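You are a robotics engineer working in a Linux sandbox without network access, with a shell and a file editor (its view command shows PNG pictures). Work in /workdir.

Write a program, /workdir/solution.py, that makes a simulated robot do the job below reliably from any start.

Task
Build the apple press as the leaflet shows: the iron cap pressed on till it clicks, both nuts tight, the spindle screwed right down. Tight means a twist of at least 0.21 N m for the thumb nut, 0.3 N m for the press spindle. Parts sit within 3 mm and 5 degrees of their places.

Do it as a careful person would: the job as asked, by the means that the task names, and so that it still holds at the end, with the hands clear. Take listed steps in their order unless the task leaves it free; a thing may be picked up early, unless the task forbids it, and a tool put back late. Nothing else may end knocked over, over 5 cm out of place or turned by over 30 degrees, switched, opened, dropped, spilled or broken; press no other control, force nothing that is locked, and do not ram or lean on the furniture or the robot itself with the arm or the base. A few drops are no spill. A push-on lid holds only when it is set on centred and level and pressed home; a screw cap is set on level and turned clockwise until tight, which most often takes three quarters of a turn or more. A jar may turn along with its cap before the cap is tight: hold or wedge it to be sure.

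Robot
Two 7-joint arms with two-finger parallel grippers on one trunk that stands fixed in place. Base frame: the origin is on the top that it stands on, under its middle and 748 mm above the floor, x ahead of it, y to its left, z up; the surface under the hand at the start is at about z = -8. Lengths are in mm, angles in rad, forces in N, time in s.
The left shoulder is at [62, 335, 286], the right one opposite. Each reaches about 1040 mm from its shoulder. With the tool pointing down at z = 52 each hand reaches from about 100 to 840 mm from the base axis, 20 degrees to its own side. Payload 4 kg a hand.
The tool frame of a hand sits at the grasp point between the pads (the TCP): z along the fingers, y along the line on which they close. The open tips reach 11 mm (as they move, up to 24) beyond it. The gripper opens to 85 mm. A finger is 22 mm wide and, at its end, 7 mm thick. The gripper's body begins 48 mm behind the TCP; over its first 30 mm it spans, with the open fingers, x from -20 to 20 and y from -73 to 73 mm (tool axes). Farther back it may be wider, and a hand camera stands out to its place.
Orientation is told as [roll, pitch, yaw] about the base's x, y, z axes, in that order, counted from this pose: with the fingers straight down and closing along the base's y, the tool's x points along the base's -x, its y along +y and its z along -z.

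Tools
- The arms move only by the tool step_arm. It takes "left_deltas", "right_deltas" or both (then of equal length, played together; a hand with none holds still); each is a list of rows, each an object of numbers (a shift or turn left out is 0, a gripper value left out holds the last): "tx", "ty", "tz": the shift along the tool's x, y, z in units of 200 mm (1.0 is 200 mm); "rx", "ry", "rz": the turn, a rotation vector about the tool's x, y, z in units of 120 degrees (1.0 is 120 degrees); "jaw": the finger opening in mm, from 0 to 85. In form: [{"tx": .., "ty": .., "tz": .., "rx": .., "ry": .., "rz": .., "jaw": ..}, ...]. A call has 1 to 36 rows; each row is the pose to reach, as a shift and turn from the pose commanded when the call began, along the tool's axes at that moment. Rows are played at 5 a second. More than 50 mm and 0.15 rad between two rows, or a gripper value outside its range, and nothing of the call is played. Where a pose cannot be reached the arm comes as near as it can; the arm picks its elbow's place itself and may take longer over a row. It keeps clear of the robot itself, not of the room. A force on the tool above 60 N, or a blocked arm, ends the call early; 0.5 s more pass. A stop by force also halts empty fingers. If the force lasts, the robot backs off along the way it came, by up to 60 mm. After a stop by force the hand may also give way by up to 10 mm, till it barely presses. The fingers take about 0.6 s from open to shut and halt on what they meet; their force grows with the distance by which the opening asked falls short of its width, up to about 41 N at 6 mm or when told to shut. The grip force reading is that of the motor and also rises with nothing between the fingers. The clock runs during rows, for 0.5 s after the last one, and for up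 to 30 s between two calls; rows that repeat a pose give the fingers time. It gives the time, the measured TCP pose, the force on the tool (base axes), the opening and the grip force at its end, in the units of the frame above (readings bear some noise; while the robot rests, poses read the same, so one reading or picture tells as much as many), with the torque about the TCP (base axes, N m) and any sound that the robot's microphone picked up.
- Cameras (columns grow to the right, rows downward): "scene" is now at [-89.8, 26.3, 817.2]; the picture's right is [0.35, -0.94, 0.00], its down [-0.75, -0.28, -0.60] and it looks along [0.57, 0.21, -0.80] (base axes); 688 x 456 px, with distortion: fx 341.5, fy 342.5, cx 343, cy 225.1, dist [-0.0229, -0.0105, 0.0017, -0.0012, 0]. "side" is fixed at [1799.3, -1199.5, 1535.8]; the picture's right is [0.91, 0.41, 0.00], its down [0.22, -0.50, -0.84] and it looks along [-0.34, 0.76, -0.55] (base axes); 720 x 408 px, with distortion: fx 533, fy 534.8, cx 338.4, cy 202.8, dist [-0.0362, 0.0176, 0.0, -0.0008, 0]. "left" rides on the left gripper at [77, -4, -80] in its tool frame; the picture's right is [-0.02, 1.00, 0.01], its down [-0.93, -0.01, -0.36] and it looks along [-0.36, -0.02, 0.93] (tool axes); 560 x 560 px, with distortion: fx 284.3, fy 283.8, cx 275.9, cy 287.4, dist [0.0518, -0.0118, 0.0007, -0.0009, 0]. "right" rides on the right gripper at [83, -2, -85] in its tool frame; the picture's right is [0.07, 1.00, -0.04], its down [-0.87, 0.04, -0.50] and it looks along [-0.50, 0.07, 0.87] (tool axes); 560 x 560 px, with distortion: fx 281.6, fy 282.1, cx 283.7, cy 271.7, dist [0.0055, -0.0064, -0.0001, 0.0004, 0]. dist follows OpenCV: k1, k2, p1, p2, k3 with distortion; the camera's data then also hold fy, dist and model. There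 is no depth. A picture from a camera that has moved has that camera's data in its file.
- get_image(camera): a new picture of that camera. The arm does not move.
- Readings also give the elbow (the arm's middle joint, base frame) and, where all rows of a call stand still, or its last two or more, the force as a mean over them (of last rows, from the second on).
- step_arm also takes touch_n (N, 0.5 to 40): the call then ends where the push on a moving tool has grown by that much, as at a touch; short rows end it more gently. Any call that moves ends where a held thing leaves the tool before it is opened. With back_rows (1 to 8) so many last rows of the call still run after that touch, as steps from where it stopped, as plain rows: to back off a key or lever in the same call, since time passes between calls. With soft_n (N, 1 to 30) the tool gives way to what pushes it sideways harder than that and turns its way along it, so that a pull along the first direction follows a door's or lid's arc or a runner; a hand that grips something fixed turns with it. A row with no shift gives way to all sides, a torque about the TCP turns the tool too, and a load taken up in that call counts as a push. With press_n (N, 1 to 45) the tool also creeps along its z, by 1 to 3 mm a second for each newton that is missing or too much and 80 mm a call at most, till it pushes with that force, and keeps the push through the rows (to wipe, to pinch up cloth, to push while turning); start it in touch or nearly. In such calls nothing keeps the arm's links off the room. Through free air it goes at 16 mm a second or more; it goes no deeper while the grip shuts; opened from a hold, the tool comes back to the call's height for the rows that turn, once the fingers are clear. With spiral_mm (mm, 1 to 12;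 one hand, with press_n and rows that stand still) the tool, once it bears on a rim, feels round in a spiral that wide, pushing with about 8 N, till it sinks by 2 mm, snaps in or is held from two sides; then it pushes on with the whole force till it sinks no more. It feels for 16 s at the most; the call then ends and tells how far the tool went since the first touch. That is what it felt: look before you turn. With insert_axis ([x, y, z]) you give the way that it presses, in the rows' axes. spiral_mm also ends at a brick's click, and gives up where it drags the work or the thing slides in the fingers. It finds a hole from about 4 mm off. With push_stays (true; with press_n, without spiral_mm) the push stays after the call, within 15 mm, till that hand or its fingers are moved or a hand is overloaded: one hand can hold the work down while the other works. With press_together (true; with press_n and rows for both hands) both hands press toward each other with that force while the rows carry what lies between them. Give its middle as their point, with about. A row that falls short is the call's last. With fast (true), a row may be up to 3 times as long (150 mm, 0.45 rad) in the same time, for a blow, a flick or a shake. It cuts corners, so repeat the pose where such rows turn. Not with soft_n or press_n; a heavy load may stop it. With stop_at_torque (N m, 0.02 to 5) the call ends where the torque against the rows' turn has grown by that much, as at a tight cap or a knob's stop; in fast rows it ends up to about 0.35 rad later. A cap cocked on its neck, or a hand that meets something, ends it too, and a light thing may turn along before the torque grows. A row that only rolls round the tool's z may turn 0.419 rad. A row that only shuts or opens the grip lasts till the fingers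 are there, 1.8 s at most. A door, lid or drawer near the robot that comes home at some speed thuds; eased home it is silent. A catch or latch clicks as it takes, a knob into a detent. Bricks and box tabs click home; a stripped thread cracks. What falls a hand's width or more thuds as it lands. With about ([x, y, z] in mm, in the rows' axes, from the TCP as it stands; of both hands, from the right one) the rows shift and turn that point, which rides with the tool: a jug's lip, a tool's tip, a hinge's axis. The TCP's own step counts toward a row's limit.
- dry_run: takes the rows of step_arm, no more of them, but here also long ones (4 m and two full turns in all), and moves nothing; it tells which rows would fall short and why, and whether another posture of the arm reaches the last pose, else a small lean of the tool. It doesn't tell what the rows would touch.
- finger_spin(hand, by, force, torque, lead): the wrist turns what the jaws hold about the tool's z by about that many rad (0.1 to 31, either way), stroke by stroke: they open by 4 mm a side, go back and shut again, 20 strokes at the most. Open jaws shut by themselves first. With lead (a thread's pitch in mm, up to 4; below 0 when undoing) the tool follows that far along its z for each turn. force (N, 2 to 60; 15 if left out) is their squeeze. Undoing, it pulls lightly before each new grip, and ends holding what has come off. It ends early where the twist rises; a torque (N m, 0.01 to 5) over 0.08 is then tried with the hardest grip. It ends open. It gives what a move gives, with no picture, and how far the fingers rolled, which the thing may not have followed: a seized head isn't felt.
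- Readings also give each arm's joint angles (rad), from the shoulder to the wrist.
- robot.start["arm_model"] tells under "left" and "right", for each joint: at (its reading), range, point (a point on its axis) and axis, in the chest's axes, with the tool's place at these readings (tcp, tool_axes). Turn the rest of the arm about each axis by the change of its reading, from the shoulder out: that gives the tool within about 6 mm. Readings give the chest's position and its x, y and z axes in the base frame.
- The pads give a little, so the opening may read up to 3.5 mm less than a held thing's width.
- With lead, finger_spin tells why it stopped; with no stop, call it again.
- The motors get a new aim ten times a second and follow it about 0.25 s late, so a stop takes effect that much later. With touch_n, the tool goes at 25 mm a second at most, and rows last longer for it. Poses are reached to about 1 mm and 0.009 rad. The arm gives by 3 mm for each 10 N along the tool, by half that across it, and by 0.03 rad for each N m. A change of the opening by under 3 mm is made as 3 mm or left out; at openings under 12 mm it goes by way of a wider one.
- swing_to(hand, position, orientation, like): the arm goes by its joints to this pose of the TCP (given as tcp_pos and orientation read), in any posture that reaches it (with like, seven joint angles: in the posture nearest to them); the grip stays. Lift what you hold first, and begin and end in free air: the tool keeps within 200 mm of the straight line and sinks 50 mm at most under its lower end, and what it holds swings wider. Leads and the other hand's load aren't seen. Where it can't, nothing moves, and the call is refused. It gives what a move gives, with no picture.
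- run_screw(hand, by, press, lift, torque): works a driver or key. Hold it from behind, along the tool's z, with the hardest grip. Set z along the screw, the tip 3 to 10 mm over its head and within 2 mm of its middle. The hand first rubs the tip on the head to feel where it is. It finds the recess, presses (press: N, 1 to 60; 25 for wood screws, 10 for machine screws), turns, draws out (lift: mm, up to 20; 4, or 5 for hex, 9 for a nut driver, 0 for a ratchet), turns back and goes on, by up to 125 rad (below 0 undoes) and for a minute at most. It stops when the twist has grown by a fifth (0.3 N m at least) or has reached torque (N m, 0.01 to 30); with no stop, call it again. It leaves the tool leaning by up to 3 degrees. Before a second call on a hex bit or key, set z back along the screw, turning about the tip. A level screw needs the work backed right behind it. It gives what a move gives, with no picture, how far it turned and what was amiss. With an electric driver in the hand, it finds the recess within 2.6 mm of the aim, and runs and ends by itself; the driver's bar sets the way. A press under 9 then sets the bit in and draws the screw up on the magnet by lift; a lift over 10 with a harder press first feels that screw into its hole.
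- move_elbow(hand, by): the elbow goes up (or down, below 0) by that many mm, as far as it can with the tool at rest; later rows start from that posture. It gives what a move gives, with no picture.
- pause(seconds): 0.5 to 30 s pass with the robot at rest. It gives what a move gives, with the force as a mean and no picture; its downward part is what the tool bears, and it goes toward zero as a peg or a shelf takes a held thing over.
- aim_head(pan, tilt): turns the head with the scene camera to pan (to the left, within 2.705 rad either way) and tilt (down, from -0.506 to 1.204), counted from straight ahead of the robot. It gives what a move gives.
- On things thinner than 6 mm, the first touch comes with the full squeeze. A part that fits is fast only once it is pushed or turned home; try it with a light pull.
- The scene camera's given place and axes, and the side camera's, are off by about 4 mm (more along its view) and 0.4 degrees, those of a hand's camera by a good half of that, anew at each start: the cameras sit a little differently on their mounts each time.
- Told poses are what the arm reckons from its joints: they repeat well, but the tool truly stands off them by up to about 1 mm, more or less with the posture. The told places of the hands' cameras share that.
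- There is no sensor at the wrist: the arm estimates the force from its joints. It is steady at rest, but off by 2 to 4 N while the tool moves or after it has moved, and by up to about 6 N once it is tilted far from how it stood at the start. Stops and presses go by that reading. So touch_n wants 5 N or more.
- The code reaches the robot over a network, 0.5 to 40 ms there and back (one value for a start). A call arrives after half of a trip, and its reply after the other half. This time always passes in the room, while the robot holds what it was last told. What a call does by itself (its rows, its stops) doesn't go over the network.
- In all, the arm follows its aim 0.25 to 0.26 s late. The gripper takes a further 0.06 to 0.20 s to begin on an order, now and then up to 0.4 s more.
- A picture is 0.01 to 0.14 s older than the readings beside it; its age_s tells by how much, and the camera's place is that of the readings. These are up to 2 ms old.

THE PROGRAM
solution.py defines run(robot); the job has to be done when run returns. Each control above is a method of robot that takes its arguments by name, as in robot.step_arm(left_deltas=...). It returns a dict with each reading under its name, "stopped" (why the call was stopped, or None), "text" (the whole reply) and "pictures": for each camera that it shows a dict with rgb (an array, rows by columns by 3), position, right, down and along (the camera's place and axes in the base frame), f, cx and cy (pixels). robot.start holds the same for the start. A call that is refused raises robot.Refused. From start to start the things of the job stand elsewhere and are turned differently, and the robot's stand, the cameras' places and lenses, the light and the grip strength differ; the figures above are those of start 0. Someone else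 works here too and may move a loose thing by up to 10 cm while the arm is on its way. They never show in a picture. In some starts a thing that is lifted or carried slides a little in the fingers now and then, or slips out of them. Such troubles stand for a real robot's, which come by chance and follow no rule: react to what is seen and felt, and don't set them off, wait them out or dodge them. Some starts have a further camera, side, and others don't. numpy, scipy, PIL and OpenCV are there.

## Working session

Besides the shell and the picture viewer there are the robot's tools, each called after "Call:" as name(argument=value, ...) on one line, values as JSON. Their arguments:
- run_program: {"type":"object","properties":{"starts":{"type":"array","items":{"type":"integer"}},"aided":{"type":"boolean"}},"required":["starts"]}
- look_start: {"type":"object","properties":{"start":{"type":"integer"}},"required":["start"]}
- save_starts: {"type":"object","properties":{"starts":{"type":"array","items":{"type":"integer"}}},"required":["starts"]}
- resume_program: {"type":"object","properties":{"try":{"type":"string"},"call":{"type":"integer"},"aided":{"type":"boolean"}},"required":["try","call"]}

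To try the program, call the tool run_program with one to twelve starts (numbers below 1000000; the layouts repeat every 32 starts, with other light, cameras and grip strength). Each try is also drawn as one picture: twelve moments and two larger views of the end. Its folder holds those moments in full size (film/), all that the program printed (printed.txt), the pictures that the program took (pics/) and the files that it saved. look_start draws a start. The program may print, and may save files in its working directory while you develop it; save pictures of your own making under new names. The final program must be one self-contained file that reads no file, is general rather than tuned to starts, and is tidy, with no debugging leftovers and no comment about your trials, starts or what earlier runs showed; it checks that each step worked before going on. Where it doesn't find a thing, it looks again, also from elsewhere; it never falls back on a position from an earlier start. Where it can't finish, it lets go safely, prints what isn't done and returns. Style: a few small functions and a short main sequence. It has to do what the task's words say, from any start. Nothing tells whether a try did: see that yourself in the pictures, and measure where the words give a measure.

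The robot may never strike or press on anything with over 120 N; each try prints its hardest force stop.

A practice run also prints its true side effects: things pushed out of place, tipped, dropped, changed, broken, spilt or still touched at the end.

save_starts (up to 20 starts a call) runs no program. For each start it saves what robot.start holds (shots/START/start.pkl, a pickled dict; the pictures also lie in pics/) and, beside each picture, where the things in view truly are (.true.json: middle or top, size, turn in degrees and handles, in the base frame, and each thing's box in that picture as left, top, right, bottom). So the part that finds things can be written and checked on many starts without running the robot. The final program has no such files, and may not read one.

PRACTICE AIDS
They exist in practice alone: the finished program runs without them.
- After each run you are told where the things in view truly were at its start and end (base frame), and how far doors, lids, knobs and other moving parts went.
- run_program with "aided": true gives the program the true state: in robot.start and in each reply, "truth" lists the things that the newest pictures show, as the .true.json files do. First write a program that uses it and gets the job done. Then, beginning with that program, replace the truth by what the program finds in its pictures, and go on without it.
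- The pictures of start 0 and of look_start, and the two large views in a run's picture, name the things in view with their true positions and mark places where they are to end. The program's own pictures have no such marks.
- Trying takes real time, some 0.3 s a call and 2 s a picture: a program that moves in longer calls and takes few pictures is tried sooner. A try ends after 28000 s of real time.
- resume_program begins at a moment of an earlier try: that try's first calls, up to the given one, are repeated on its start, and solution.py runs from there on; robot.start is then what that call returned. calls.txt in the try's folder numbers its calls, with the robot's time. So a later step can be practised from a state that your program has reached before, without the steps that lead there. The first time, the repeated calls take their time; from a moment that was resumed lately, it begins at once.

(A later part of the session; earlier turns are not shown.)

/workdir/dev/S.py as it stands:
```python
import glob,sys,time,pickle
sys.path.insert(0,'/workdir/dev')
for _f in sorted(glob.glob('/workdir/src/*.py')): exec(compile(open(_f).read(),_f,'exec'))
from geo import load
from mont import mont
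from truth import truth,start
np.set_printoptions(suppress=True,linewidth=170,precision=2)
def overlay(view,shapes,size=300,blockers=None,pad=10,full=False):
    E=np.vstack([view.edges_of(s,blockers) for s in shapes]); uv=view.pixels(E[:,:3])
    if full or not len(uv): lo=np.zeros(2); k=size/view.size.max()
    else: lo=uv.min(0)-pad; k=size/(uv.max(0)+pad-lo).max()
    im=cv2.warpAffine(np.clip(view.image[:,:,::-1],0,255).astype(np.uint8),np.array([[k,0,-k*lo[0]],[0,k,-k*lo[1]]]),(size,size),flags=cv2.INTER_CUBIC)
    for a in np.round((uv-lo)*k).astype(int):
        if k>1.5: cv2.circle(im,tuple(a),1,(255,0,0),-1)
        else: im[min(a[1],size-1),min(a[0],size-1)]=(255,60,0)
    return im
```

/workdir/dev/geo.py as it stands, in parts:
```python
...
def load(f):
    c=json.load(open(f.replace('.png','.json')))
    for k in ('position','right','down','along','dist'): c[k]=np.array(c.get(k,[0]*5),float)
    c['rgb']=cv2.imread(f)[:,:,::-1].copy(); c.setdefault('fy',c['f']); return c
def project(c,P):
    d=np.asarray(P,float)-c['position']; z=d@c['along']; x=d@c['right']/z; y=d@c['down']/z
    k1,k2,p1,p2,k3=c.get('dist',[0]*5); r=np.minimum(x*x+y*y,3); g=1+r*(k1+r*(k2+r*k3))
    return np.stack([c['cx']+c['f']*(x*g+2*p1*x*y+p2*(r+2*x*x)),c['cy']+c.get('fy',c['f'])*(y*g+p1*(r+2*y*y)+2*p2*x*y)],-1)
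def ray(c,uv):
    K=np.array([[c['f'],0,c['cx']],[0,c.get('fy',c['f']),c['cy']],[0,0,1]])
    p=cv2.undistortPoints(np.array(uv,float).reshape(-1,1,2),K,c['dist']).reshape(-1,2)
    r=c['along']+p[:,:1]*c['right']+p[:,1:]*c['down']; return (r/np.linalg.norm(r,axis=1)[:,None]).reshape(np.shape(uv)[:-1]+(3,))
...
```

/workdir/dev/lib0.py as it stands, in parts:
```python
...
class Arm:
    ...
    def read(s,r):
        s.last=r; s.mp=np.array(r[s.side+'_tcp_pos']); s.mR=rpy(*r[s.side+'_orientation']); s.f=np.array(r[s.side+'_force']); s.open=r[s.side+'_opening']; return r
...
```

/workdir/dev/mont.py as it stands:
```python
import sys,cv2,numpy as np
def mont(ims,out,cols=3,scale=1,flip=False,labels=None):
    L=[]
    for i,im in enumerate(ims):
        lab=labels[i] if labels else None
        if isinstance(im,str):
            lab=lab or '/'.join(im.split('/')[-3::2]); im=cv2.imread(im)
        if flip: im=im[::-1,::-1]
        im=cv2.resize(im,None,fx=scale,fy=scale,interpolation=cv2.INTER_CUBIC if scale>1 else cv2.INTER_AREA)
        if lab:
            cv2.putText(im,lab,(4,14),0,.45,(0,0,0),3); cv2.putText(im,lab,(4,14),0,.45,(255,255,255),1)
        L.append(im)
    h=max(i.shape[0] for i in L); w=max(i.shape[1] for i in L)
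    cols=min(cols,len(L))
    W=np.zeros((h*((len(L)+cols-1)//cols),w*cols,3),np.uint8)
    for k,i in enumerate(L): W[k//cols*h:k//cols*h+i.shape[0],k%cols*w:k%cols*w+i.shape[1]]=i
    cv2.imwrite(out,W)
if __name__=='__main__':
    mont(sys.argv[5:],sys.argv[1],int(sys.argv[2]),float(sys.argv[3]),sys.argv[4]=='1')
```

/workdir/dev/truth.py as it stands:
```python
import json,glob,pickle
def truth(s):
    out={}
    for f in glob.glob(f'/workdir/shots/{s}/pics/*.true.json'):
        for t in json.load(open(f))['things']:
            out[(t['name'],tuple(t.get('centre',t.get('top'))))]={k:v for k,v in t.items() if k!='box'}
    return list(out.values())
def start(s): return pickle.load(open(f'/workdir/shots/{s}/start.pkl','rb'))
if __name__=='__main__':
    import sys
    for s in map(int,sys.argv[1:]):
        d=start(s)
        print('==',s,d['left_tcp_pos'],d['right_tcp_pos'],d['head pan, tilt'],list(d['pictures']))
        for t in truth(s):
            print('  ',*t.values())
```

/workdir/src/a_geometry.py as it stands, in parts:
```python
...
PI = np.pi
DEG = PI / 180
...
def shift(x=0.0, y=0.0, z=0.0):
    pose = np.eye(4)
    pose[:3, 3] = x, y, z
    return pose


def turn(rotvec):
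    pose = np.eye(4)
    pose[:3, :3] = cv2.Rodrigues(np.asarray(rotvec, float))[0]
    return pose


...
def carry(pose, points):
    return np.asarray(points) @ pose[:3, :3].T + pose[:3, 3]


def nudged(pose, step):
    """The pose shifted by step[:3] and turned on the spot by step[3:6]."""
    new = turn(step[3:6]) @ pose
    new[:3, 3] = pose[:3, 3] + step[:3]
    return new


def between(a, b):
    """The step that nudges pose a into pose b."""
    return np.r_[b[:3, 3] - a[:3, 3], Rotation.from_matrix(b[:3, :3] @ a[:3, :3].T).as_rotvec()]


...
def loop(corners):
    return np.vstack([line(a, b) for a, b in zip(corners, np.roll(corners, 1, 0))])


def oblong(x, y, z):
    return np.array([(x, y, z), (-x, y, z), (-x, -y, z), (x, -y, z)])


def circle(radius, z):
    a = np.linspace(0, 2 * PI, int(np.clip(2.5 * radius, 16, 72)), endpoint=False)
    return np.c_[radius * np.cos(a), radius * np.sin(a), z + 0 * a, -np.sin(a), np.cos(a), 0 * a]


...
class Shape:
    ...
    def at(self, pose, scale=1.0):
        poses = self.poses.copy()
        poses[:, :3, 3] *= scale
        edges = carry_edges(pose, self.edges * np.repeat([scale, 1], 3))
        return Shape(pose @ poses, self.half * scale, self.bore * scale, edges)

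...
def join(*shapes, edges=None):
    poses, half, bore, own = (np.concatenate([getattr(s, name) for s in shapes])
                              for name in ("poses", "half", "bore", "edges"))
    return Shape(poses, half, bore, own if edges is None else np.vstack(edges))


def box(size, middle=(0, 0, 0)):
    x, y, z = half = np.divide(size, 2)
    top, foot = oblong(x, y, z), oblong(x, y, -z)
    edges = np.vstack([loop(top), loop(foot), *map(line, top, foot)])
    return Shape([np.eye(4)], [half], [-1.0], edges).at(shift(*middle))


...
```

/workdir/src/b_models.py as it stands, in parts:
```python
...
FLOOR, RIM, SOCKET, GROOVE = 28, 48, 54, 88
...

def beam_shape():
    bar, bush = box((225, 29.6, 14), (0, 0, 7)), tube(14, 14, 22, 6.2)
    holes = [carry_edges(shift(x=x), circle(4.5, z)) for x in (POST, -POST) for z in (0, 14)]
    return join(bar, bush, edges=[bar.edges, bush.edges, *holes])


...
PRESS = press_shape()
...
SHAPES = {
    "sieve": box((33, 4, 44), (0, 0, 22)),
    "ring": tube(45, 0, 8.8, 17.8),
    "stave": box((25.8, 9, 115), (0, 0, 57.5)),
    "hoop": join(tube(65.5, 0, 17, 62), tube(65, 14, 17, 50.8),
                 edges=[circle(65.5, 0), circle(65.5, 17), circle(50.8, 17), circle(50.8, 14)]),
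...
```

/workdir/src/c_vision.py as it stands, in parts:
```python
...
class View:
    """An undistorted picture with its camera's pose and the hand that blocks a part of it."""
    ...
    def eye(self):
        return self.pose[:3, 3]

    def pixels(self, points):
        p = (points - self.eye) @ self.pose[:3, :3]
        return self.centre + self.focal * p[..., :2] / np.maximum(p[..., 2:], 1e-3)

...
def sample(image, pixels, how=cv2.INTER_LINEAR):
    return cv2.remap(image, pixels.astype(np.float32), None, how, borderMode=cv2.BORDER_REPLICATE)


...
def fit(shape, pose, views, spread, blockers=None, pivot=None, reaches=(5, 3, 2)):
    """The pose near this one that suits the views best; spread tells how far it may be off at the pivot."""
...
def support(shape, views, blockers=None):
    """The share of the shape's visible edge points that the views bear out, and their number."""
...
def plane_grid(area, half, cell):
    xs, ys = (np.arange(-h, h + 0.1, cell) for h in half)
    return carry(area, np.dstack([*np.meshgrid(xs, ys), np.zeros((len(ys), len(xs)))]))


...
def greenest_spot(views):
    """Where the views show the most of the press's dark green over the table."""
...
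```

View /workdir/start0/pics/000_scene.png

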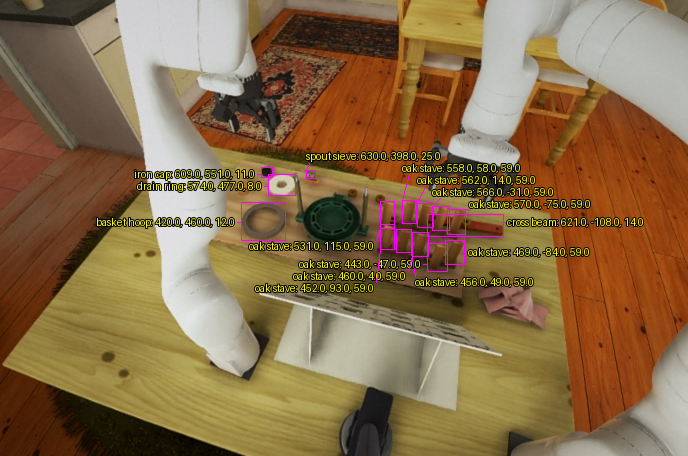

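```bash
cd /workdir && python3 dev/truth.py 0 2 13 && ls runs/ runs/008 runs/008/* | head -60
```

```text
== 0 [447.2, 441.1, 322.9] [375.0, -31.1, 365.0] [0.358, 0.922] ['scene', 'right', 'left', 'side']
   oak stave [570.0, -75.0, 59.0] [25.0, 9.0, 112.0] 94.0 0 [4.0, 115.0]
   oak stave [566.0, -31.0, 59.0] [25.0, 9.0, 112.0] -85.0 0 [4.0, 115.0]
   oak stave [562.0, 14.0, 59.0] [25.0, 9.0, 112.0] -85.0 0 [4.0, 115.0]
   oak stave [558.0, 58.0, 59.0] [25.0, 9.0, 112.0] -85.0 0 [4.0, 115.0]
   oak stave [531.0, 115.0, 59.0] [25.0, 9.0, 112.0] 94.0 0 [4.0, 115.0]
   oak stave [469.0, -84.0, 59.0] [25.0, 9.0, 112.0] -85.0 0 [4.0, 115.0]
   oak stave [443.0, -47.0, 59.0] [25.0, 9.0, 112.0] 92.0 0 [4.0, 115.0]
   oak stave [460.0, 4.0, 59.0] [25.0, 9.0, 112.0] -87.0 0 [4.0, 115.0]
   oak stave [456.0, 49.0, 59.0] [25.0, 9.0, 112.0] -85.0 0 [4.0, 115.0]
   oak stave [452.0, 93.0, 59.0] [25.0, 9.0, 112.0] -85.0 0 [4.0, 115.0]
   drain ring [574.0, 477.0, 8.0] [84.0, 84.0, 9.0] -161.0 0 [4.0, 12.0]
   spout sieve [630.0, 398.0, 25.0] [32.0, 4.0, 43.0] -84.0 0 [4.0, 46.0]
   basket hoop [420.0, 460.0, 12.0] [127.0, 125.0, 16.0] 169.0 0 [4.0, 20.0]
   wooden plunger [318.0, 626.0, 60.0] [87.0, 87.0, 113.0] 106.0 0 [4.0, 117.0]
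   cross beam [621.0, -108.0, 14.0] [219.0, 29.0, 21.0] -82.0 0 [4.0, 25.0]
   iron cap [609.0, 551.0, 11.0] [35.0, 35.0, 15.0] -56.0 0 [4.0, 18.0]
== 2 [444.3, 118.6, 305.4] [527.6, -378.1, 305.1] [0.133, 1.016] ['scene', 'right', 'left', 'side']
   oak stave [761.0, -222.0, 60.0] [25.0, 9.0, 109.0] -44.0 0 [6.0, 115.0]
   oak stave [742.0, -180.0, 60.0] [25.0, 9.0, 109.0] -44.0 0 [6.0, 115.0]
   oak stave [711.0, -150.0, 60.0] [25.0, 9.0, 109.0] -44.0 0 [6.0, 115.0]
   oak stave [673.0, -136.0, 60.0] [25.0, 9.0, 109.0] -44.0 0 [6.0, 115.0]
   oak stave [647.0, -90.0, 60.0] [25.0, 9.0, 109.0] -44.0 0 [6.0, 115.0]
   oak stave [690.0, -292.0, 60.0] [25.0, 9.0, 109.0] -54.0 0 [6.0, 115.0]
   oak stave [673.0, -252.0, 60.0] [25.0, 9.0, 109.0] -48.0 0 [6.0, 115.0]
   oak stave [642.0, -222.0, 60.0] [25.0, 9.0, 109.0] -44.0 0 [6.0, 115.0]
   oak stave [610.0, -192.0, 60.0] [25.0, 9.0, 109.0] -42.0 0 [6.0, 115.0]
   oak stave [578.0, -139.0, 60.0] [25.0, 9.0, 109.0] -29.0 0 [6.0, 115.0]
   drain ring [338.0, 342.0, 10.0] [82.0, 82.0, 9.0] -140.0 0 [6.0, 14.0]
   spout sieve [513.0, 164.0, 26.0] [31.0, 4.0, 42.0] -44.0 0 [6.0, 47.0]
   basket hoop [236.0, 50.0, 14.0] [125.0, 123.0, 16.0] 119.0 0 [6.0, 22.0]
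   wooden plunger [147.0, 170.0, 61.0] [86.0, 86.0, 111.0] 136.0 0 [6.0, 117.0]
   cross beam [789.0, -98.0, 16.0] [215.0, 29.0, 21.0] -53.0 0 [6.0, 26.0]
   iron cap [392.0, 175.0, 13.0] [34.0, 34.0, 14.0] 110.0 0 [6.0, 20.0]
== 13 [506.9, 195.9, 281.6] [484.6, -246.4, 320.0] [0.066, 0.958] ['scene', 'right', 'left', 'side']
   oak stave [277.0, -197.0, 62.0] [25.0, 9.0, 110.0] -148.0 0 [7.0, 117.0]
   oak stave [321.0, -188.0, 62.0] [25.0, 9.0, 110.0] 40.0 0 [7.0, 117.0]
   oak stave [353.0, -158.0, 62.0] [25.0, 9.0, 110.0] 43.0 0 [7.0, 117.0]
   oak stave [385.0, -128.0, 62.0] [25.0, 9.0, 110.0] -137.0 0 [7.0, 117.0]
   oak stave [410.0, -83.0, 62.0] [25.0, 9.0, 110.0] -136.0 0 [7.0, 117.0]
   oak stave [204.0, -133.0, 62.0] [25.0, 9.0, 110.0] -150.0 0 [7.0, 117.0]
   oak stave [252.0, -115.0, 62.0] [25.0, 9.0, 110.0] -137.0 0 [7.0, 117.0]
   oak stave [284.0, -85.0, 62.0] [25.0, 9.0, 110.0] -134.0 0 [7.0, 117.0]
   oak stave [303.0, -31.0, 62.0] [25.0, 9.0, 110.0] -119.0 0 [7.0, 117.0]
   oak stave [348.0, -25.0, 62.0] [25.0, 9.0, 110.0] 46.0 0 [7.0, 117.0]
   drain ring [704.0, 135.0, 11.0] [83.0, 83.0, 9.0] 7.0 0 [7.0, 16.0]
   spout sieve [683.0, 45.0, 28.0] [31.0, 4.0, 42.0] -146.0 0 [7.0, 49.0]
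   basket hoop [607.0, 216.0, 15.0] [125.0, 123.0, 16.0] -118.0 0 [7.0, 23.0]
   wooden plunger [658.0, 431.0, 58.0] [86.0, 86.0, 112.0] 145.0 11 [-6.0, 122.0]
   cross beam [336.0, -259.0, 18.0] [215.0, 29.0, 21.0] 44.0 0 [7.0, 28.0]
   iron cap [853.0, 211.0, 14.0] [34.0, 34.0, 14.0] 169.0 0 [7.0, 21.0]
runs/:
003_start0
004_start0
005_start0
006_start0
007_start0
008_start0ls: cannot access 'runs/008': No such file or directory
ls: cannot access 'runs/008/*': No such file or directory
```

```bash
cd /workdir && ls runs/*/pics | grep png | wc -l; for r in runs/*; do echo $r $(ls $r/pics/*.png | wc -l); done; python3 dev/mont.py view/a.png 3 0.8 0 $(ls runs/008_start0/pics/*_left.png | sed -n 3,8p)
```

```text
114
runs/003_start0 4
runs/004_start0 11
runs/005_start0 28
runs/006_start0 17
runs/007_start0 24
runs/008_start0 30
```

View /workdir/view/a.png

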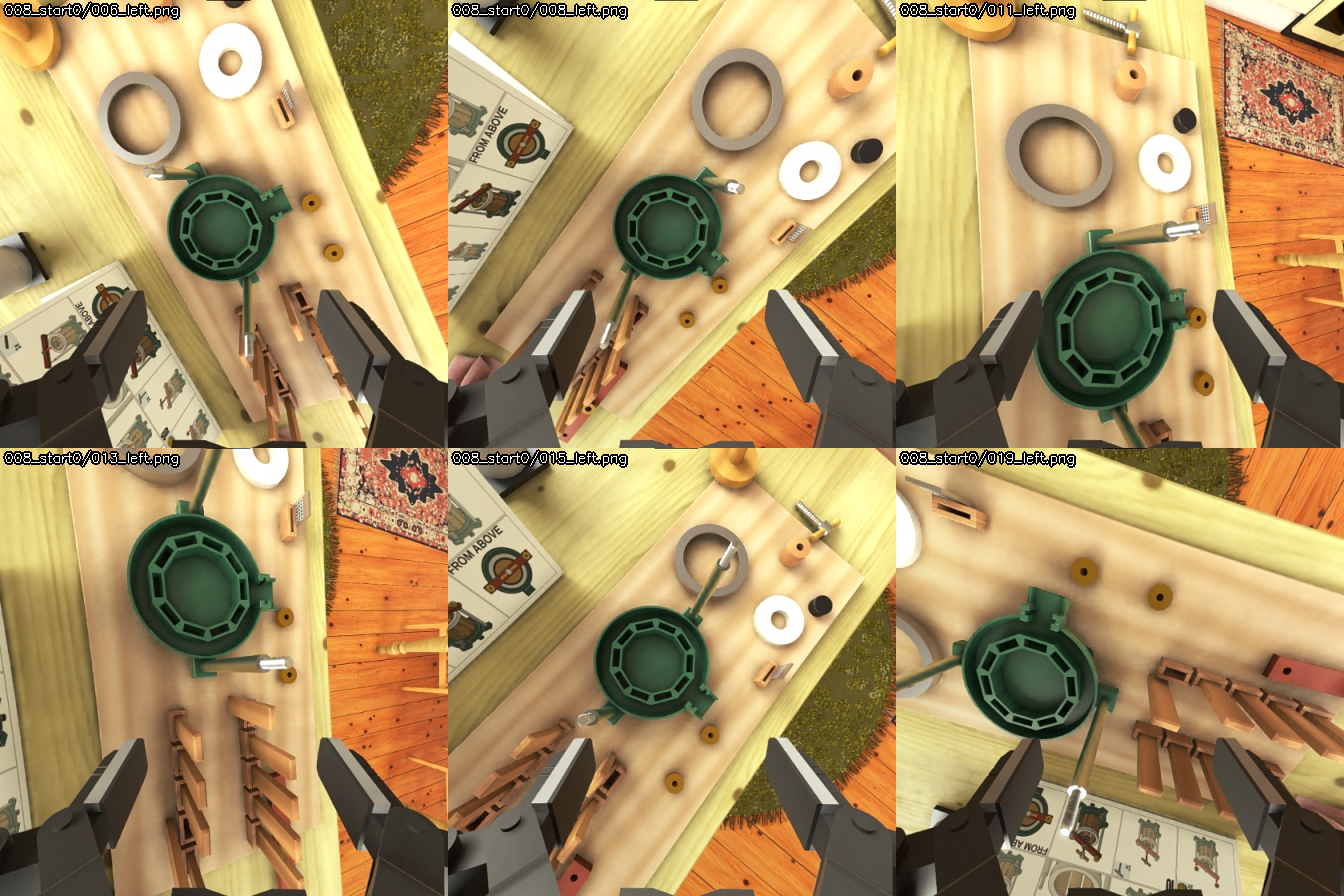

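```bash
cd /workdir && python3 dev/mont.py view/a.png 3 0.72 0 $(for s in 1 2 3 4 5 6 10 13 18; do echo shots/$s/pics/000_scene.png; done)
```

```text
(no output)
```

View /workdir/view/a.png

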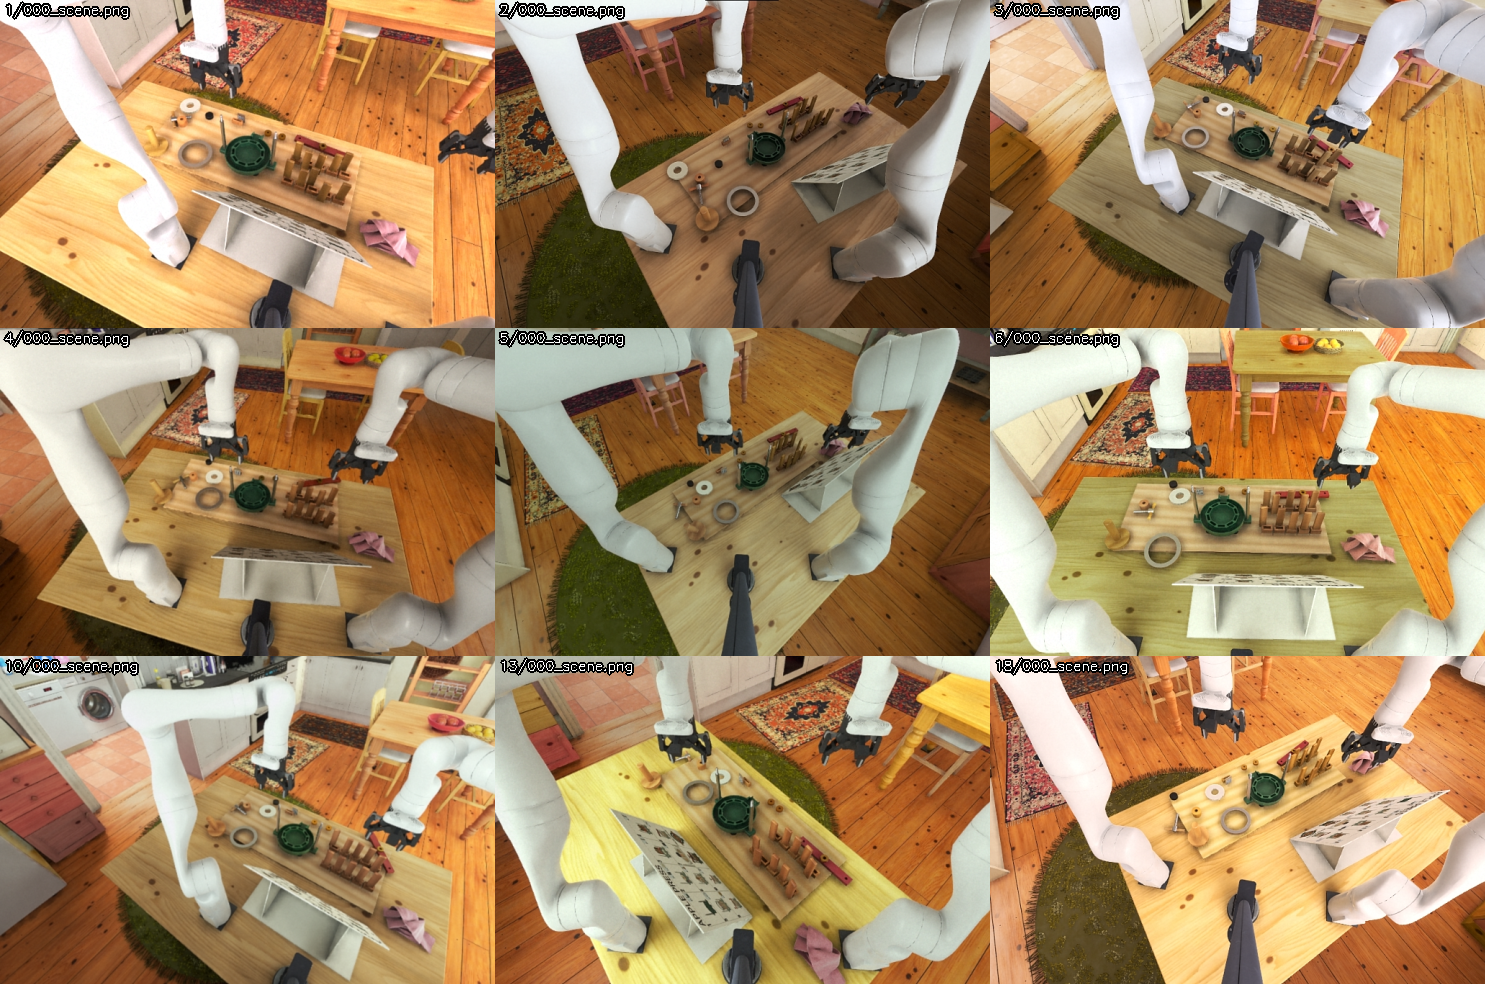

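```bash
cd /workdir && cat dev/geo.py && cat > dev/t5.py <<'E'
from S import *
out={}
for s in range(32):
    d=start(s); views=[View(p) for k,p in d['pictures'].items() if k!='side']
    spot=greenest_spot(views); T=truth(s)
    st=[t for t in T if 'stave' in t['name']]
    z=np.median([t['foot_top_z'][0] for t in st]); size=np.median([t['foot_top_z'][1]-t['foot_top_z'][0] for t in st])/115
    P=np.array([t['centre'][:2] for t in st])
    H=np.array([(x,-171.5-46*k) for x in (64.3,-40.8) for k in range(5)])
    best=(-1,)
    for scale_fix in (size,0.969):
      for yaw in np.arange(-55,55,.25)*DEG:
        R=turn(Z*yaw)[:2,:2]; h=H*scale_fix@R.T
        for p in P:
            for q in h:
                o=p-q
                if norm(o-spot[:2])<30:
                    dd=norm(P[:,None]-(h+o),axis=2).min(1); sc=np.exp(-dd**2/2).sum()
                    if sc>best[0]: best=(sc,o,yaw,scale_fix)
    pose=shift(*best[1],z)@turn(Z*best[2]); out[s]=(pose,size)
    print(s,round(best[0],1),best[1],z,round(best[2]/DEG,1),round(size,3),round(best[3],3),(spot[:2]-best[1]).round(0))
pickle.dump(out,open('/workdir/dev/press.pkl','wb'))
E
cd dev && python3 t5.py
```

```text
import numpy as np, cv2, json
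def load(f):
    c=json.load(open(f.replace('.png','.json')))
    for k in ('position','right','down','along','dist'): c[k]=np.array(c.get(k,[0]*5),float)
    c['rgb']=cv2.imread(f)[:,:,::-1].copy(); c.setdefault('fy',c['f']); return c
def project(c,P):
    d=np.asarray(P,float)-c['position']; z=d@c['along']; x=d@c['right']/z; y=d@c['down']/z
    k1,k2,p1,p2,k3=c.get('dist',[0]*5); r=np.minimum(x*x+y*y,3); g=1+r*(k1+r*(k2+r*k3))
    return np.stack([c['cx']+c['f']*(x*g+2*p1*x*y+p2*(r+2*x*x)),c['cy']+c.get('fy',c['f'])*(y*g+p1*(r+2*y*y)+2*p2*x*y)],-1)
def ray(c,uv):
    K=np.array([[c['f'],0,c['cx']],[0,c.get('fy',c['f']),c['cy']],[0,0,1]])
    p=cv2.undistortPoints(np.array(uv,float).reshape(-1,1,2),K,c['dist']).reshape(-1,2)
    r=c['along']+p[:,:1]*c['right']+p[:,1:]*c['down']; return (r/np.linalg.norm(r,axis=1)[:,None]).reshape(np.shape(uv)[:-1]+(3,))
def plane(c,o,ex,ey,w,h,res):
    u,v=np.meshgrid((np.arange(w)-w//2)*res,(np.arange(h)-h//2)*res)
    uv=project(c,np.asarray(o,float)+u[...,None]*np.asarray(ex)+v[...,None]*np.asarray(ey)).astype(np.float32)
    return cv2.remap(c['rgb'],uv[...,0],uv[...,1],cv2.INTER_CUBIC)[:,:,::-1].copy()
def grid(im,res,step=10,o=(0,0),sg=(1,1)):
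    h,w=im.shape[:2]; ov=im.copy()
    for k in range(-60,61):
        x=int(round(w//2+(k*step-o[0])*sg[0]/res)); y=int(round(h//2+(k*step-o[1])*sg[1]/res))
        cv2.line(ov,(x,0),(x,h),(255,0,255),1); cv2.line(ov,(0,y),(w,y),(255,0,255),1)
    im=cv2.addWeighted(im,.75,ov,.25,0)
    for k in range(-60,61):
        x=int(round(w//2+(k*step-o[0])*sg[0]/res)); y=int(round(h//2+(k*step-o[1])*sg[1]/res))
        cv2.putText(im,str(k*step),(x+1,10),0,.35,(255,0,0),1); cv2.putText(im,str(k*step),(0,y-1),0,.35,(255,0,0),1)
    return im
def tri(obs):
    A=np.zeros((3,3)); b=np.zeros(3)
    for c,uv in obs:
        r=ray(c,uv); M=np.eye(3)-np.outer(r,r); A+=M; b+=M@c['position']
    return np.linalg.solve(A,b)
0 7.4 [476.43 262.33] 4.0 5.2 0.965 0.969 [-1.  3.]
1 3.5 [447.38 252.43] 9.0 0.0 0.974 0.974 [8. 3.]
2 5.6 [487.26 -22.28] 6.0 46.5 0.948 0.948 [ 8. -8.]
3 5.0 [433.58 189.41] 6.0 3.7 0.957 0.969 [ 1. -4.]
4 2.9 [509.69 110.83] 11.0 -2.5 0.965 0.969 [5. 4.]
5 3.5 [486.11 -39.18] 4.0 40.2 0.939 0.939 [  9. -11.]
6 5.5 [522.11  85.93] 7.0 1.0 0.957 0.957 [ 3. -6.]
7 5.1 [478.02 239.23] 5.0 3.7 0.983 0.983 [12. -9.]
8 5.7 [560.68 219.42] 4.0 -4.5 0.974 0.974 [-1.  6.]
9 4.5 [546.75 208.38] 10.0 -5.0 0.983 0.983 [13. -3.]
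10 7.3 [501.01 228.27] 7.0 -1.8 0.991 0.991 [ 4. -3.]
11 6.5 [480.21   2.12] 11.0 42.5 0.965 0.965 [ 10. -17.]
12 5.4 [512.  158.4] 7.0 -6.2 0.965 0.965 [8. 2.]
13 5.9 [494.39  59.35] 7.0 -46.8 0.957 0.957 [11. -9.]
14 5.6 [510.99 297.82] 4.0 5.0 0.93 0.93 [-1. -8.]
15 7.9 [528.04 186.31] 9.0 1.2 1.0 1.0 [  7. -11.]
16 2.8 [503.84 108.55] 6.0 -1.8 0.939 0.939 [1. 1.]
17 5.4 [465.02 186.72] 9.0 0.8 0.991 0.991 [-5. -2.]
18 4.1 [489.53 -11.93] 5.0 42.2 0.922 0.922 [ 0. -8.]
19 6.1 [481.17 -21.38] 2.0 38.5 1.0 1.0 [  4. -19.]
20 4.0 [518.47 227.12] 2.0 -0.5 0.939 0.939 [ 2. -2.]
21 5.5 [453.2  285.22] 11.0 5.2 0.991 0.991 [ 12. -10.]
22 3.2 [484.25  10.17] 6.0 45.5 0.93 0.93 [ 6. -0.]
23 2.0 [513.62 -40.72] 2.0 46.0 0.957 0.957 [21.  1.]
24 4.4 [484.23 172.15] 11.0 7.0 0.983 0.983 [  6. -12.]
25 5.7 [508.76 212.58] 10.0 -0.2 0.948 0.948 [11. -8.]
26 7.3 [492.5  -26.79] 2.0 42.5 0.983 0.983 [13.  2.]
27 6.4 [472.43 185.4 ] 5.0 5.0 0.983 0.983 [  3. -10.]
28 5.6 [521.18 213.32] 6.0 -1.8 1.0 1.0 [ 4. -3.]
29 3.8 [492.23 -21.  ] 9.0 40.0 1.0 1.0 [ 3. -4.]
30 6.1 [534.1   92.98] 8.0 1.8 0.991 0.991 [  6. -13.]
31 6.5 [531.41 162.8 ] 2.0 -4.8 0.957 0.957 [-1. -3.]
```

```bash
cd /workdir/dev && cat > t6.py <<'E'
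from S import *
P=pickle.load(open('press.pkl','rb')); ims=[]
for s in range(32):
    pose,size=P[s]; v=View(start(s)['pictures']['scene'])
    g=plane_grid(pose@shift(-300,-100,280)@turn(Z*-PI/2)@turn(X*PI),(400,120),2.5)
    im=sample(v.image,v.pixels(g)).clip(0,255).astype(np.uint8)[:,:,::-1].copy()
    im[48,::4]=(255,0,0); im[::4,::40]=(255,0,0); ims.append(im)
mont(ims,'../view/a.png',4,1,labels=[str(s) for s in range(32)])
E
python3 t6.py
```

```text
(no output)
```

View /workdir/view/a.png

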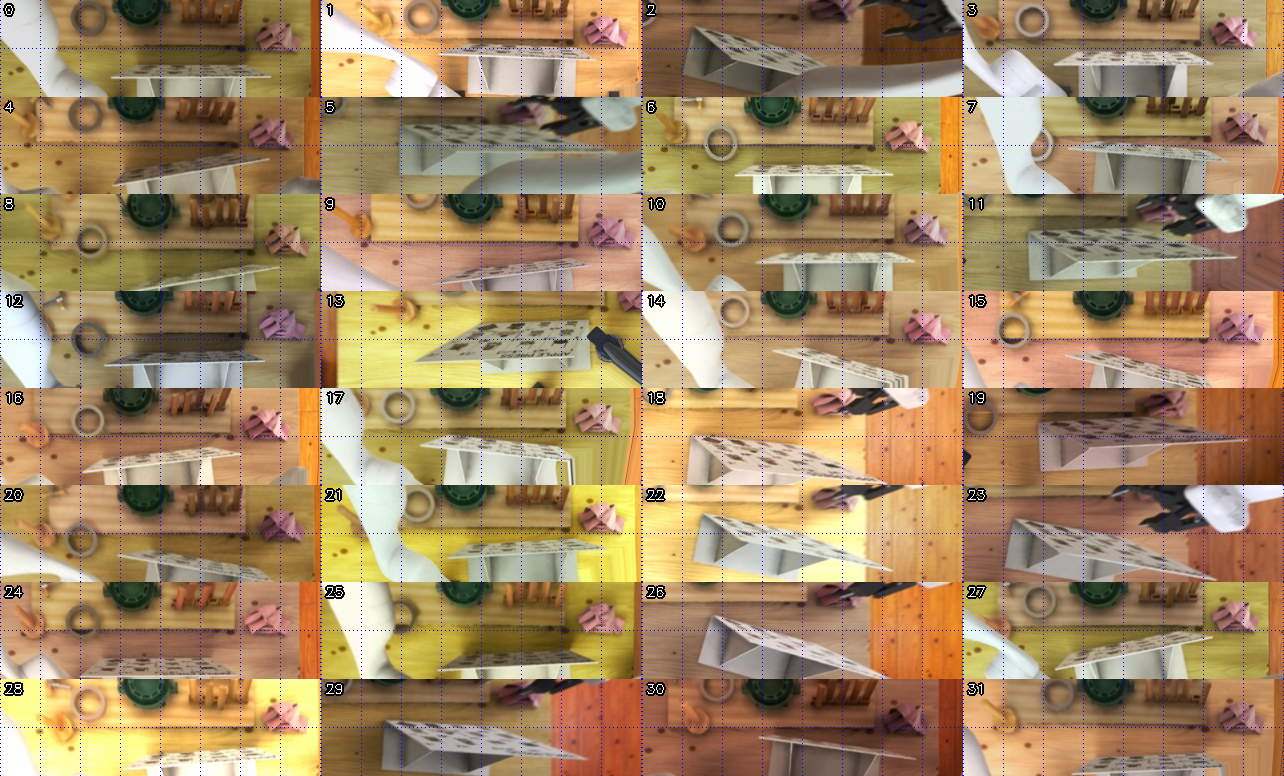

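```bash
cd /workdir/dev && cat > t7.py <<'E'
from S import *
from geo import ray,project
P=pickle.load(open('press.pkl','rb')); pose,size=P[0]
c=load('../shots/0/pics/000_scene.png'); sd=load('../shots/0/pics/000_side.png')
im=cv2.resize(sd['rgb'][:,:,::-1],None,fx=5,fy=5,interpolation=cv2.INTER_CUBIC); U=[]
for uv in ((261,293),(501,355)):
    r=ray(c,uv)
    for z in (240,280,320,360):
        p=c['position']+r*(z-c['position'][2])/r[2]; u=(project(sd,p)+.5)*5; U.append(u)
        cv2.circle(im,tuple(u.astype(int)),3,(255,0,0),-1); cv2.putText(im,str(z),tuple(u.astype(int)+(5,0)),0,.4,(255,0,0)); print(z,p,carry(inv(pose),p))
m=np.mean(U,0).astype(int); cv2.imwrite('../view/a.png',im[m[1]-250:m[1]+350,m[0]-350:m[0]+350])
E
python3 t7.py
```

```text
240 [120.04 266.55 240.  ] [-354.52   36.81  236.  ]
280 [105.49 249.9  280.  ] [-370.52   21.56  276.  ]
320 [ 90.95 233.25 320.  ] [-386.53    6.31  316.  ]
360 [ 76.41 216.6  360.  ] [-402.53   -8.94  356.  ]
240 [ 159.83 -160.53  240.  ] [-353.97 -392.12  236.  ]
280 [ 142.53 -147.58  280.  ] [-370.01 -377.65  276.  ]
320 [ 125.23 -134.64  320.  ] [-386.05 -363.17  316.  ]
360 [ 107.93 -121.69  360.  ] [-402.09 -348.69  356.  ]
```

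View /workdir/view/a.png

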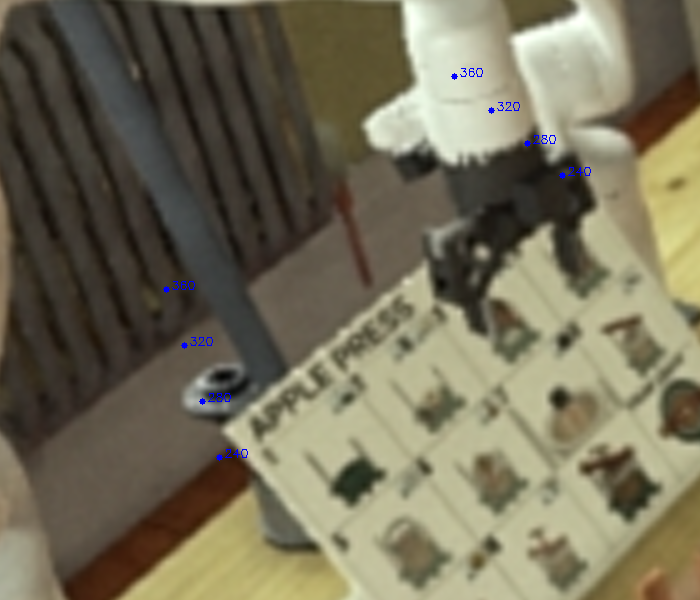

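```bash
cd /workdir && ls runs/008_start0/pics/*_left.png | tr '\n' ' ' | sed 's/runs.008_start0.pics.//g'; python3 - <<'E'
import cv2,glob,sys
sys.path.insert(0,'dev')
from mont import mont
f=sorted(glob.glob('runs/008_start0/pics/*_left.png'))
mont([cv2.imread(f[i])[200:500,160:400] for i in (9,10,-1)],'view/a.png',3,2.2)
E
```

```text
000_left.png 001_left.png 006_left.png 008_left.png 011_left.png 013_left.png 015_left.png 019_left.png 022_left.png 033_left.png 040_left.png 049_left.png 058_left.png 067_left.png 076_left.png 080_left.png 090_left.png 099_left.png 108_left.png 112_left.png 122_left.png 127_left.png 135_left.png 144_left.png 154_left.png 157_left.png 
```

View /workdir/view/a.png

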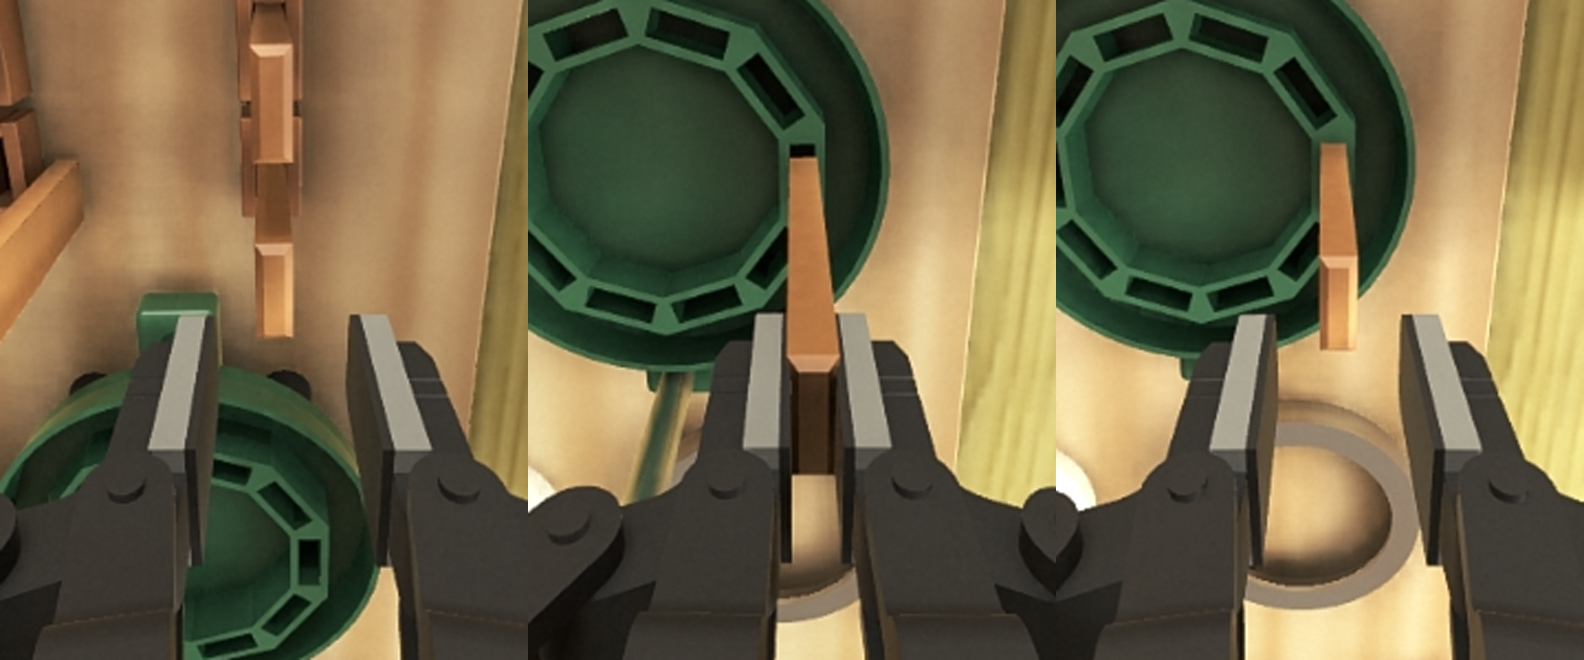

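```bash
cd /workdir && python3 - <<'E'
import re
p='src/b_models.py'; s=open(p).read()
s=s.replace('''def beam_shape():''','''def stave_shape():
    body, core = box((25.8, 9, 111), (0, 0, 57.5)), box((21.8, 5, 115), (0, 0, 57.5))
    return join(body, core, edges=[body.edges, *(loop(oblong(10.9, 2.5, z)) for z in (0, 115))])


def beam_shape():''').replace('''box((25.8, 9, 115), (0, 0, 57.5)),''','stave_shape(),')
open(p,'w').write(s)
E
cd dev; cat ../runs/008_start0/pics/040_left.true.json | head -c 1500; echo; grep -n "hold" ../runs/008_start0/printed.txt | head -3; cat > t8.py <<'E'
from S import *
err=nudged(np.eye(4),np.r_[1.8,1.9,-.9,-.22*DEG,0,-.25*DEG]); size=.969
press=shift(475.4,262.2,3.6)@turn(Z*5.33*DEG)
seat=press@turn(Z*PI)@shift(SOCKET*size,0,FLOOR*size)@turn(Z*PI/2)
for n,z in ((40,28),(49,26),(58,26),(154,0),(157,0)):
    v=View(load(f'../runs/008_start0/pics/{n:03d}_left.png'),err)
    side=np.sign(carry(inv(seat),v.eye)[0])
    zs=np.arange(-12,160,.1); pts=carry(seat,np.c_[side*12.5+0*zs,0*zs,z+zs*size])
    prof=sample(v.image,v.pixels(pts)[None],cv2.INTER_CUBIC)[0]; d=norm(np.diff(prof,axis=0),axis=1)/norm(np.diff(v.pixels(pts),axis=0),axis=1)
    d=np.convolve(d,np.ones(7)/7,'same')
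    print(n,carry(inv(seat),v.eye),[(round(zs[i],1),int(d[i])) for i in range(5,len(d)-5) if d[i]==d[i-5:i+6].max() and d[i]>12])
    p=fit(SHAPES['stave'].at(np.eye(4),size),shift(z=z)@seat,[v],[3,1,4,.01,.05,.01],PRESS.at(press,size),shift(z=z+100)@seat)
    print('  ',between(np.eye(4),inv(seat)@p)*[1,1,1,57,57,57],support(SHAPES['stave'].at(p,size),[v]))
E
python3 t8.py
```

```text
11:  hold [-0.96  0.23  0.25  0.06  1.13  0.01] 0.76 press [ 0.08  0.15  0.01  0.    0.   -0.01]
13:  hold [ 1.07  0.41 -1.11  0.1   0.37  0.03] 0.79 press [ 0.15 -0.17 -0.03  0.    0.   -0.03]
15:  hold [-0.81 -0.21 -1.63 -0.06  1.03 -0.09] 0.82 press [-0.12 -0.33  0.1   0.    0.   -0.02]
40 [ 75.51   1.57 222.97] [(np.float64(-10.4), 65), (np.float64(-7.9), 41), (np.float64(2.5), 60), (np.float64(4.6), 111), (np.float64(9.1), 12), (np.float64(111.8), 27), (np.float64(116.6), 84), (np.float64(137.6), 74), (np.float64(150.6), 12), (np.float64(153.3), 39), (np.float64(156.0), 43)]
   [-0.97 -0.63 27.82  0.12  0.78  0.07] (np.float64(0.8001974387708778), 89)
49 [ 73.82   2.24 223.15] [(np.float64(-10.7), 50), (np.float64(-10.1), 48), (np.float64(-8.4), 68), (np.float64(-2.8), 56), (np.float64(-0.4), 123), (np.float64(4.3), 14), (np.float64(113.1), 26), (np.float64(117.9), 86), (np.float64(139.3), 68), (np.float64(152.6), 12), (np.float64(156.2), 41), (np.float64(159.0), 44)]
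   [ 0.82  0.17 26.62 -0.01 -0.2  -0.09] (np.float64(0.8187200797411432), 88)
58 [ 74.14   3.1  222.97] [(np.float64(-10.7), 66), (np.float64(-10.1), 71), (np.float64(-8.4), 79), (np.float64(-5.5), 24), (np.float64(4.8), 45), (np.float64(7.3), 118), (np.float64(9.0), 106), (np.float64(11.5), 23), (np.float64(115.7), 21), (np.float64(120.1), 78), (np.float64(140.7), 67), (np.float64(155.6), 35), (np.float64(158.5), 45)]
   [-1.34  0.57 27.51  0.02  0.28  0.08] (np.float64(0.8013964725928534), 89)
154 [ 76.71   3.54 197.05] [(np.float64(-11.4), 58), (np.float64(-9.4), 46), (np.float64(16.7), 16), (np.float64(18.8), 27), (np.float64(20.8), 30), (np.float64(22.6), 21), (np.float64(24.8), 15), (np.float64(26.6), 14), (np.float64(108.9), 26), (np.float64(114.0), 81), (np.float64(136.9), 49)]
   [ 5.06  0.72 -0.48  0.37 -2.21 -0.16] (np.float64(0.6430666817094521), 111)
157 [ 76.54   3.86 237.15] [(np.float64(12.7), 13), (np.float64(15.9), 41), (np.float64(17.5), 39), (np.float64(18.6), 52), (np.float64(21.4), 29), (np.float64(112.5), 43), (np.float64(118.2), 41), (np.float64(150.0), 42)]
   [ 1.54  0.13  1.64  0.13 -0.28  0.04] (np.float64(0.7631670489043365), 111)cat: ../runs/008_start0/pics/040_left.true.json: No such file or directory
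```

```bash
cd /workdir/dev; cat ../runs/008_start0/pics/040_left.json; echo; cat > t8.py <<'E'
from S import *
for n in (40,49,58,67,76,80,90,99,108,112,122):
    c=load(f'../runs/008_start0/pics/{n:03d}_left.png'); v=View(c)
    prof=v.image[255:440,287:291].mean(1); d=norm(prof[2:]-prof[:-2],axis=1)
    print(n,c.get('age_s'),[round(float(256+i+.5*(d[i+1]-d[i-1])/(2*d[i]-d[i+1]-d[i-1])),1) for i in range(1,len(d)-1) if d[i]==d[i-1:i+2].max() and d[i]>25])
E
python3 t8.py; sed -n 9,24p ../runs/008_start0/printed.txt | cut -c1-200
```

```text
{"position": [433.8, 181.0, 252.2], "right": [-0.9971, -0.074, -0.0148], "down": [-0.0743, 0.9282, 0.3646], "along": [-0.0133, 0.3647, -0.931], "f": 284.3, "cx": 275.9, "cy": 287.4, "fy": 283.8, "dist": [0.0518, -0.0118, 0.0007, -0.0009, 0], "model": "radial", "age_s": 0.036}
40 0.036 [265.0, 270.9, 360.4, 368.3, 414.0]
49 0.026 [267.7, 271.2, 360.5, 368.3, 414.0]
58 0.049 [263.7, 270.3, 360.8, 368.8, 414.0]
67 0.026 [266.0, 270.4, 360.9, 368.8, 414.0]
76 0.026 [267.3, 270.4, 360.9, 368.8, 414.0]
80 0.036 [267.1, 270.8, 360.5, 368.3, 413.9]
90 0.019 [267.9, 270.8, 360.6, 368.6, 414.1]
99 0.019 [263.9, 270.4, 360.8, 368.8, 414.0]
108 0.029 [267.8, 270.6, 360.7, 368.6, 414.0]
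112 0.032 [261.7, 270.5, 360.7, 368.7, 414.0]
122 0.022 [268.4, 271.1, 360.4, 368.3, 414.0]
  46.4 at [ 0.1  -0.23 -0.49 -0.08  0.04 -0.19] f [ 1.1  0.3 -0.1] t [-0.08  0.32  0.09] o 26.0 0.1 []
  47.4 shut [ 0.1  -0.33 -0.39 -0.08  0.04 -0.19] f [ 1.2  0.2 -0.1] t [-0.08  0.32  0.09] o 8.8 40.8 []
  hold [-0.96  0.23  0.25  0.06  1.13  0.01] 0.76 press [ 0.08  0.15  0.01  0.    0.   -0.01]
0 0 4 [-0.33 -0.79 20.92 -0.05  0.16  0.13] -> [ 0.48  0.37 11.63  0.06 -0.36  0.13] [0.7 0.  0.2] False
  hold [ 1.07  0.41 -1.11  0.1   0.37  0.03] 0.79 press [ 0.15 -0.17 -0.03  0.    0.   -0.03]
0 0.5 4 [-0.49 -0.11 20.81 -0.13 -0.15  0.17] -> [ 1.18  0.11 12.41  0.21 -0.15 -0.34] [ 0.7 -3.2  1.9] False
  hold [-0.81 -0.21 -1.63 -0.06  1.03 -0.09] 0.82 press [-0.12 -0.33  0.1   0.    0.   -0.02]
0 -0.5 4 [ 0.17  0.63 20.74 -0.06  0.11  0.44] -> [-0.2  -0.05 11.84 -0.06  0.11 -0.02] [ 1.2 -1.6  0.6] False
  hold [-0.67  0.7  -2.13  0.21  0.97 -0.02] 0.82 press [ 0.21 -0.36 -0.06  0.    0.   -0.03]
0 1 4 [-0.18 -0.52 20.   -0.42 -0.06  0.  ] -> [ 0.02 -0.44 12.9  -0.02  0.06  0.01] [0.8 0.  0.9] False
  hold [-1.12  0.41 -1.91  0.09  1.   -0.07] 0.82 press [ 0.17 -0.03 -0.12  0.    0.   -0.05]
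0 -1 0 [-0.15  0.07 21.98  0.09  0.08 -0.03] -> [-0.01  0.22 12.18 -0.03  0.08 -0.03] [ 1.7 -0.2  0.9] False
  hold [-1.18  1.21 -1.97  0.55  1.1  -0.22] 0.81 press [ 0.17 -0.11  0.07  0.    0.   -0.03]
0 1.5 4 [-0.75 -0.51 20.32 -0.25  0.18  0.2 ] -> [ 0.42  0.53 16.53 -0.02 -0.22  0.03] [0.7 0.  0.9] True
  hold [ 0.67  0.23 -1.68 -0.06  0.29 -0.21] 0.81 press [ 0.2  -0.07 -0.03  0.    0.   -0.05]
0 -1.5 4 [-0.57 -0.7  20.82 -0.    0.29  0.06] -> [ 1.    0.71 11.73  0.12 -0.29 -0.06] [ 1.1 -1.8  1.8] False
```

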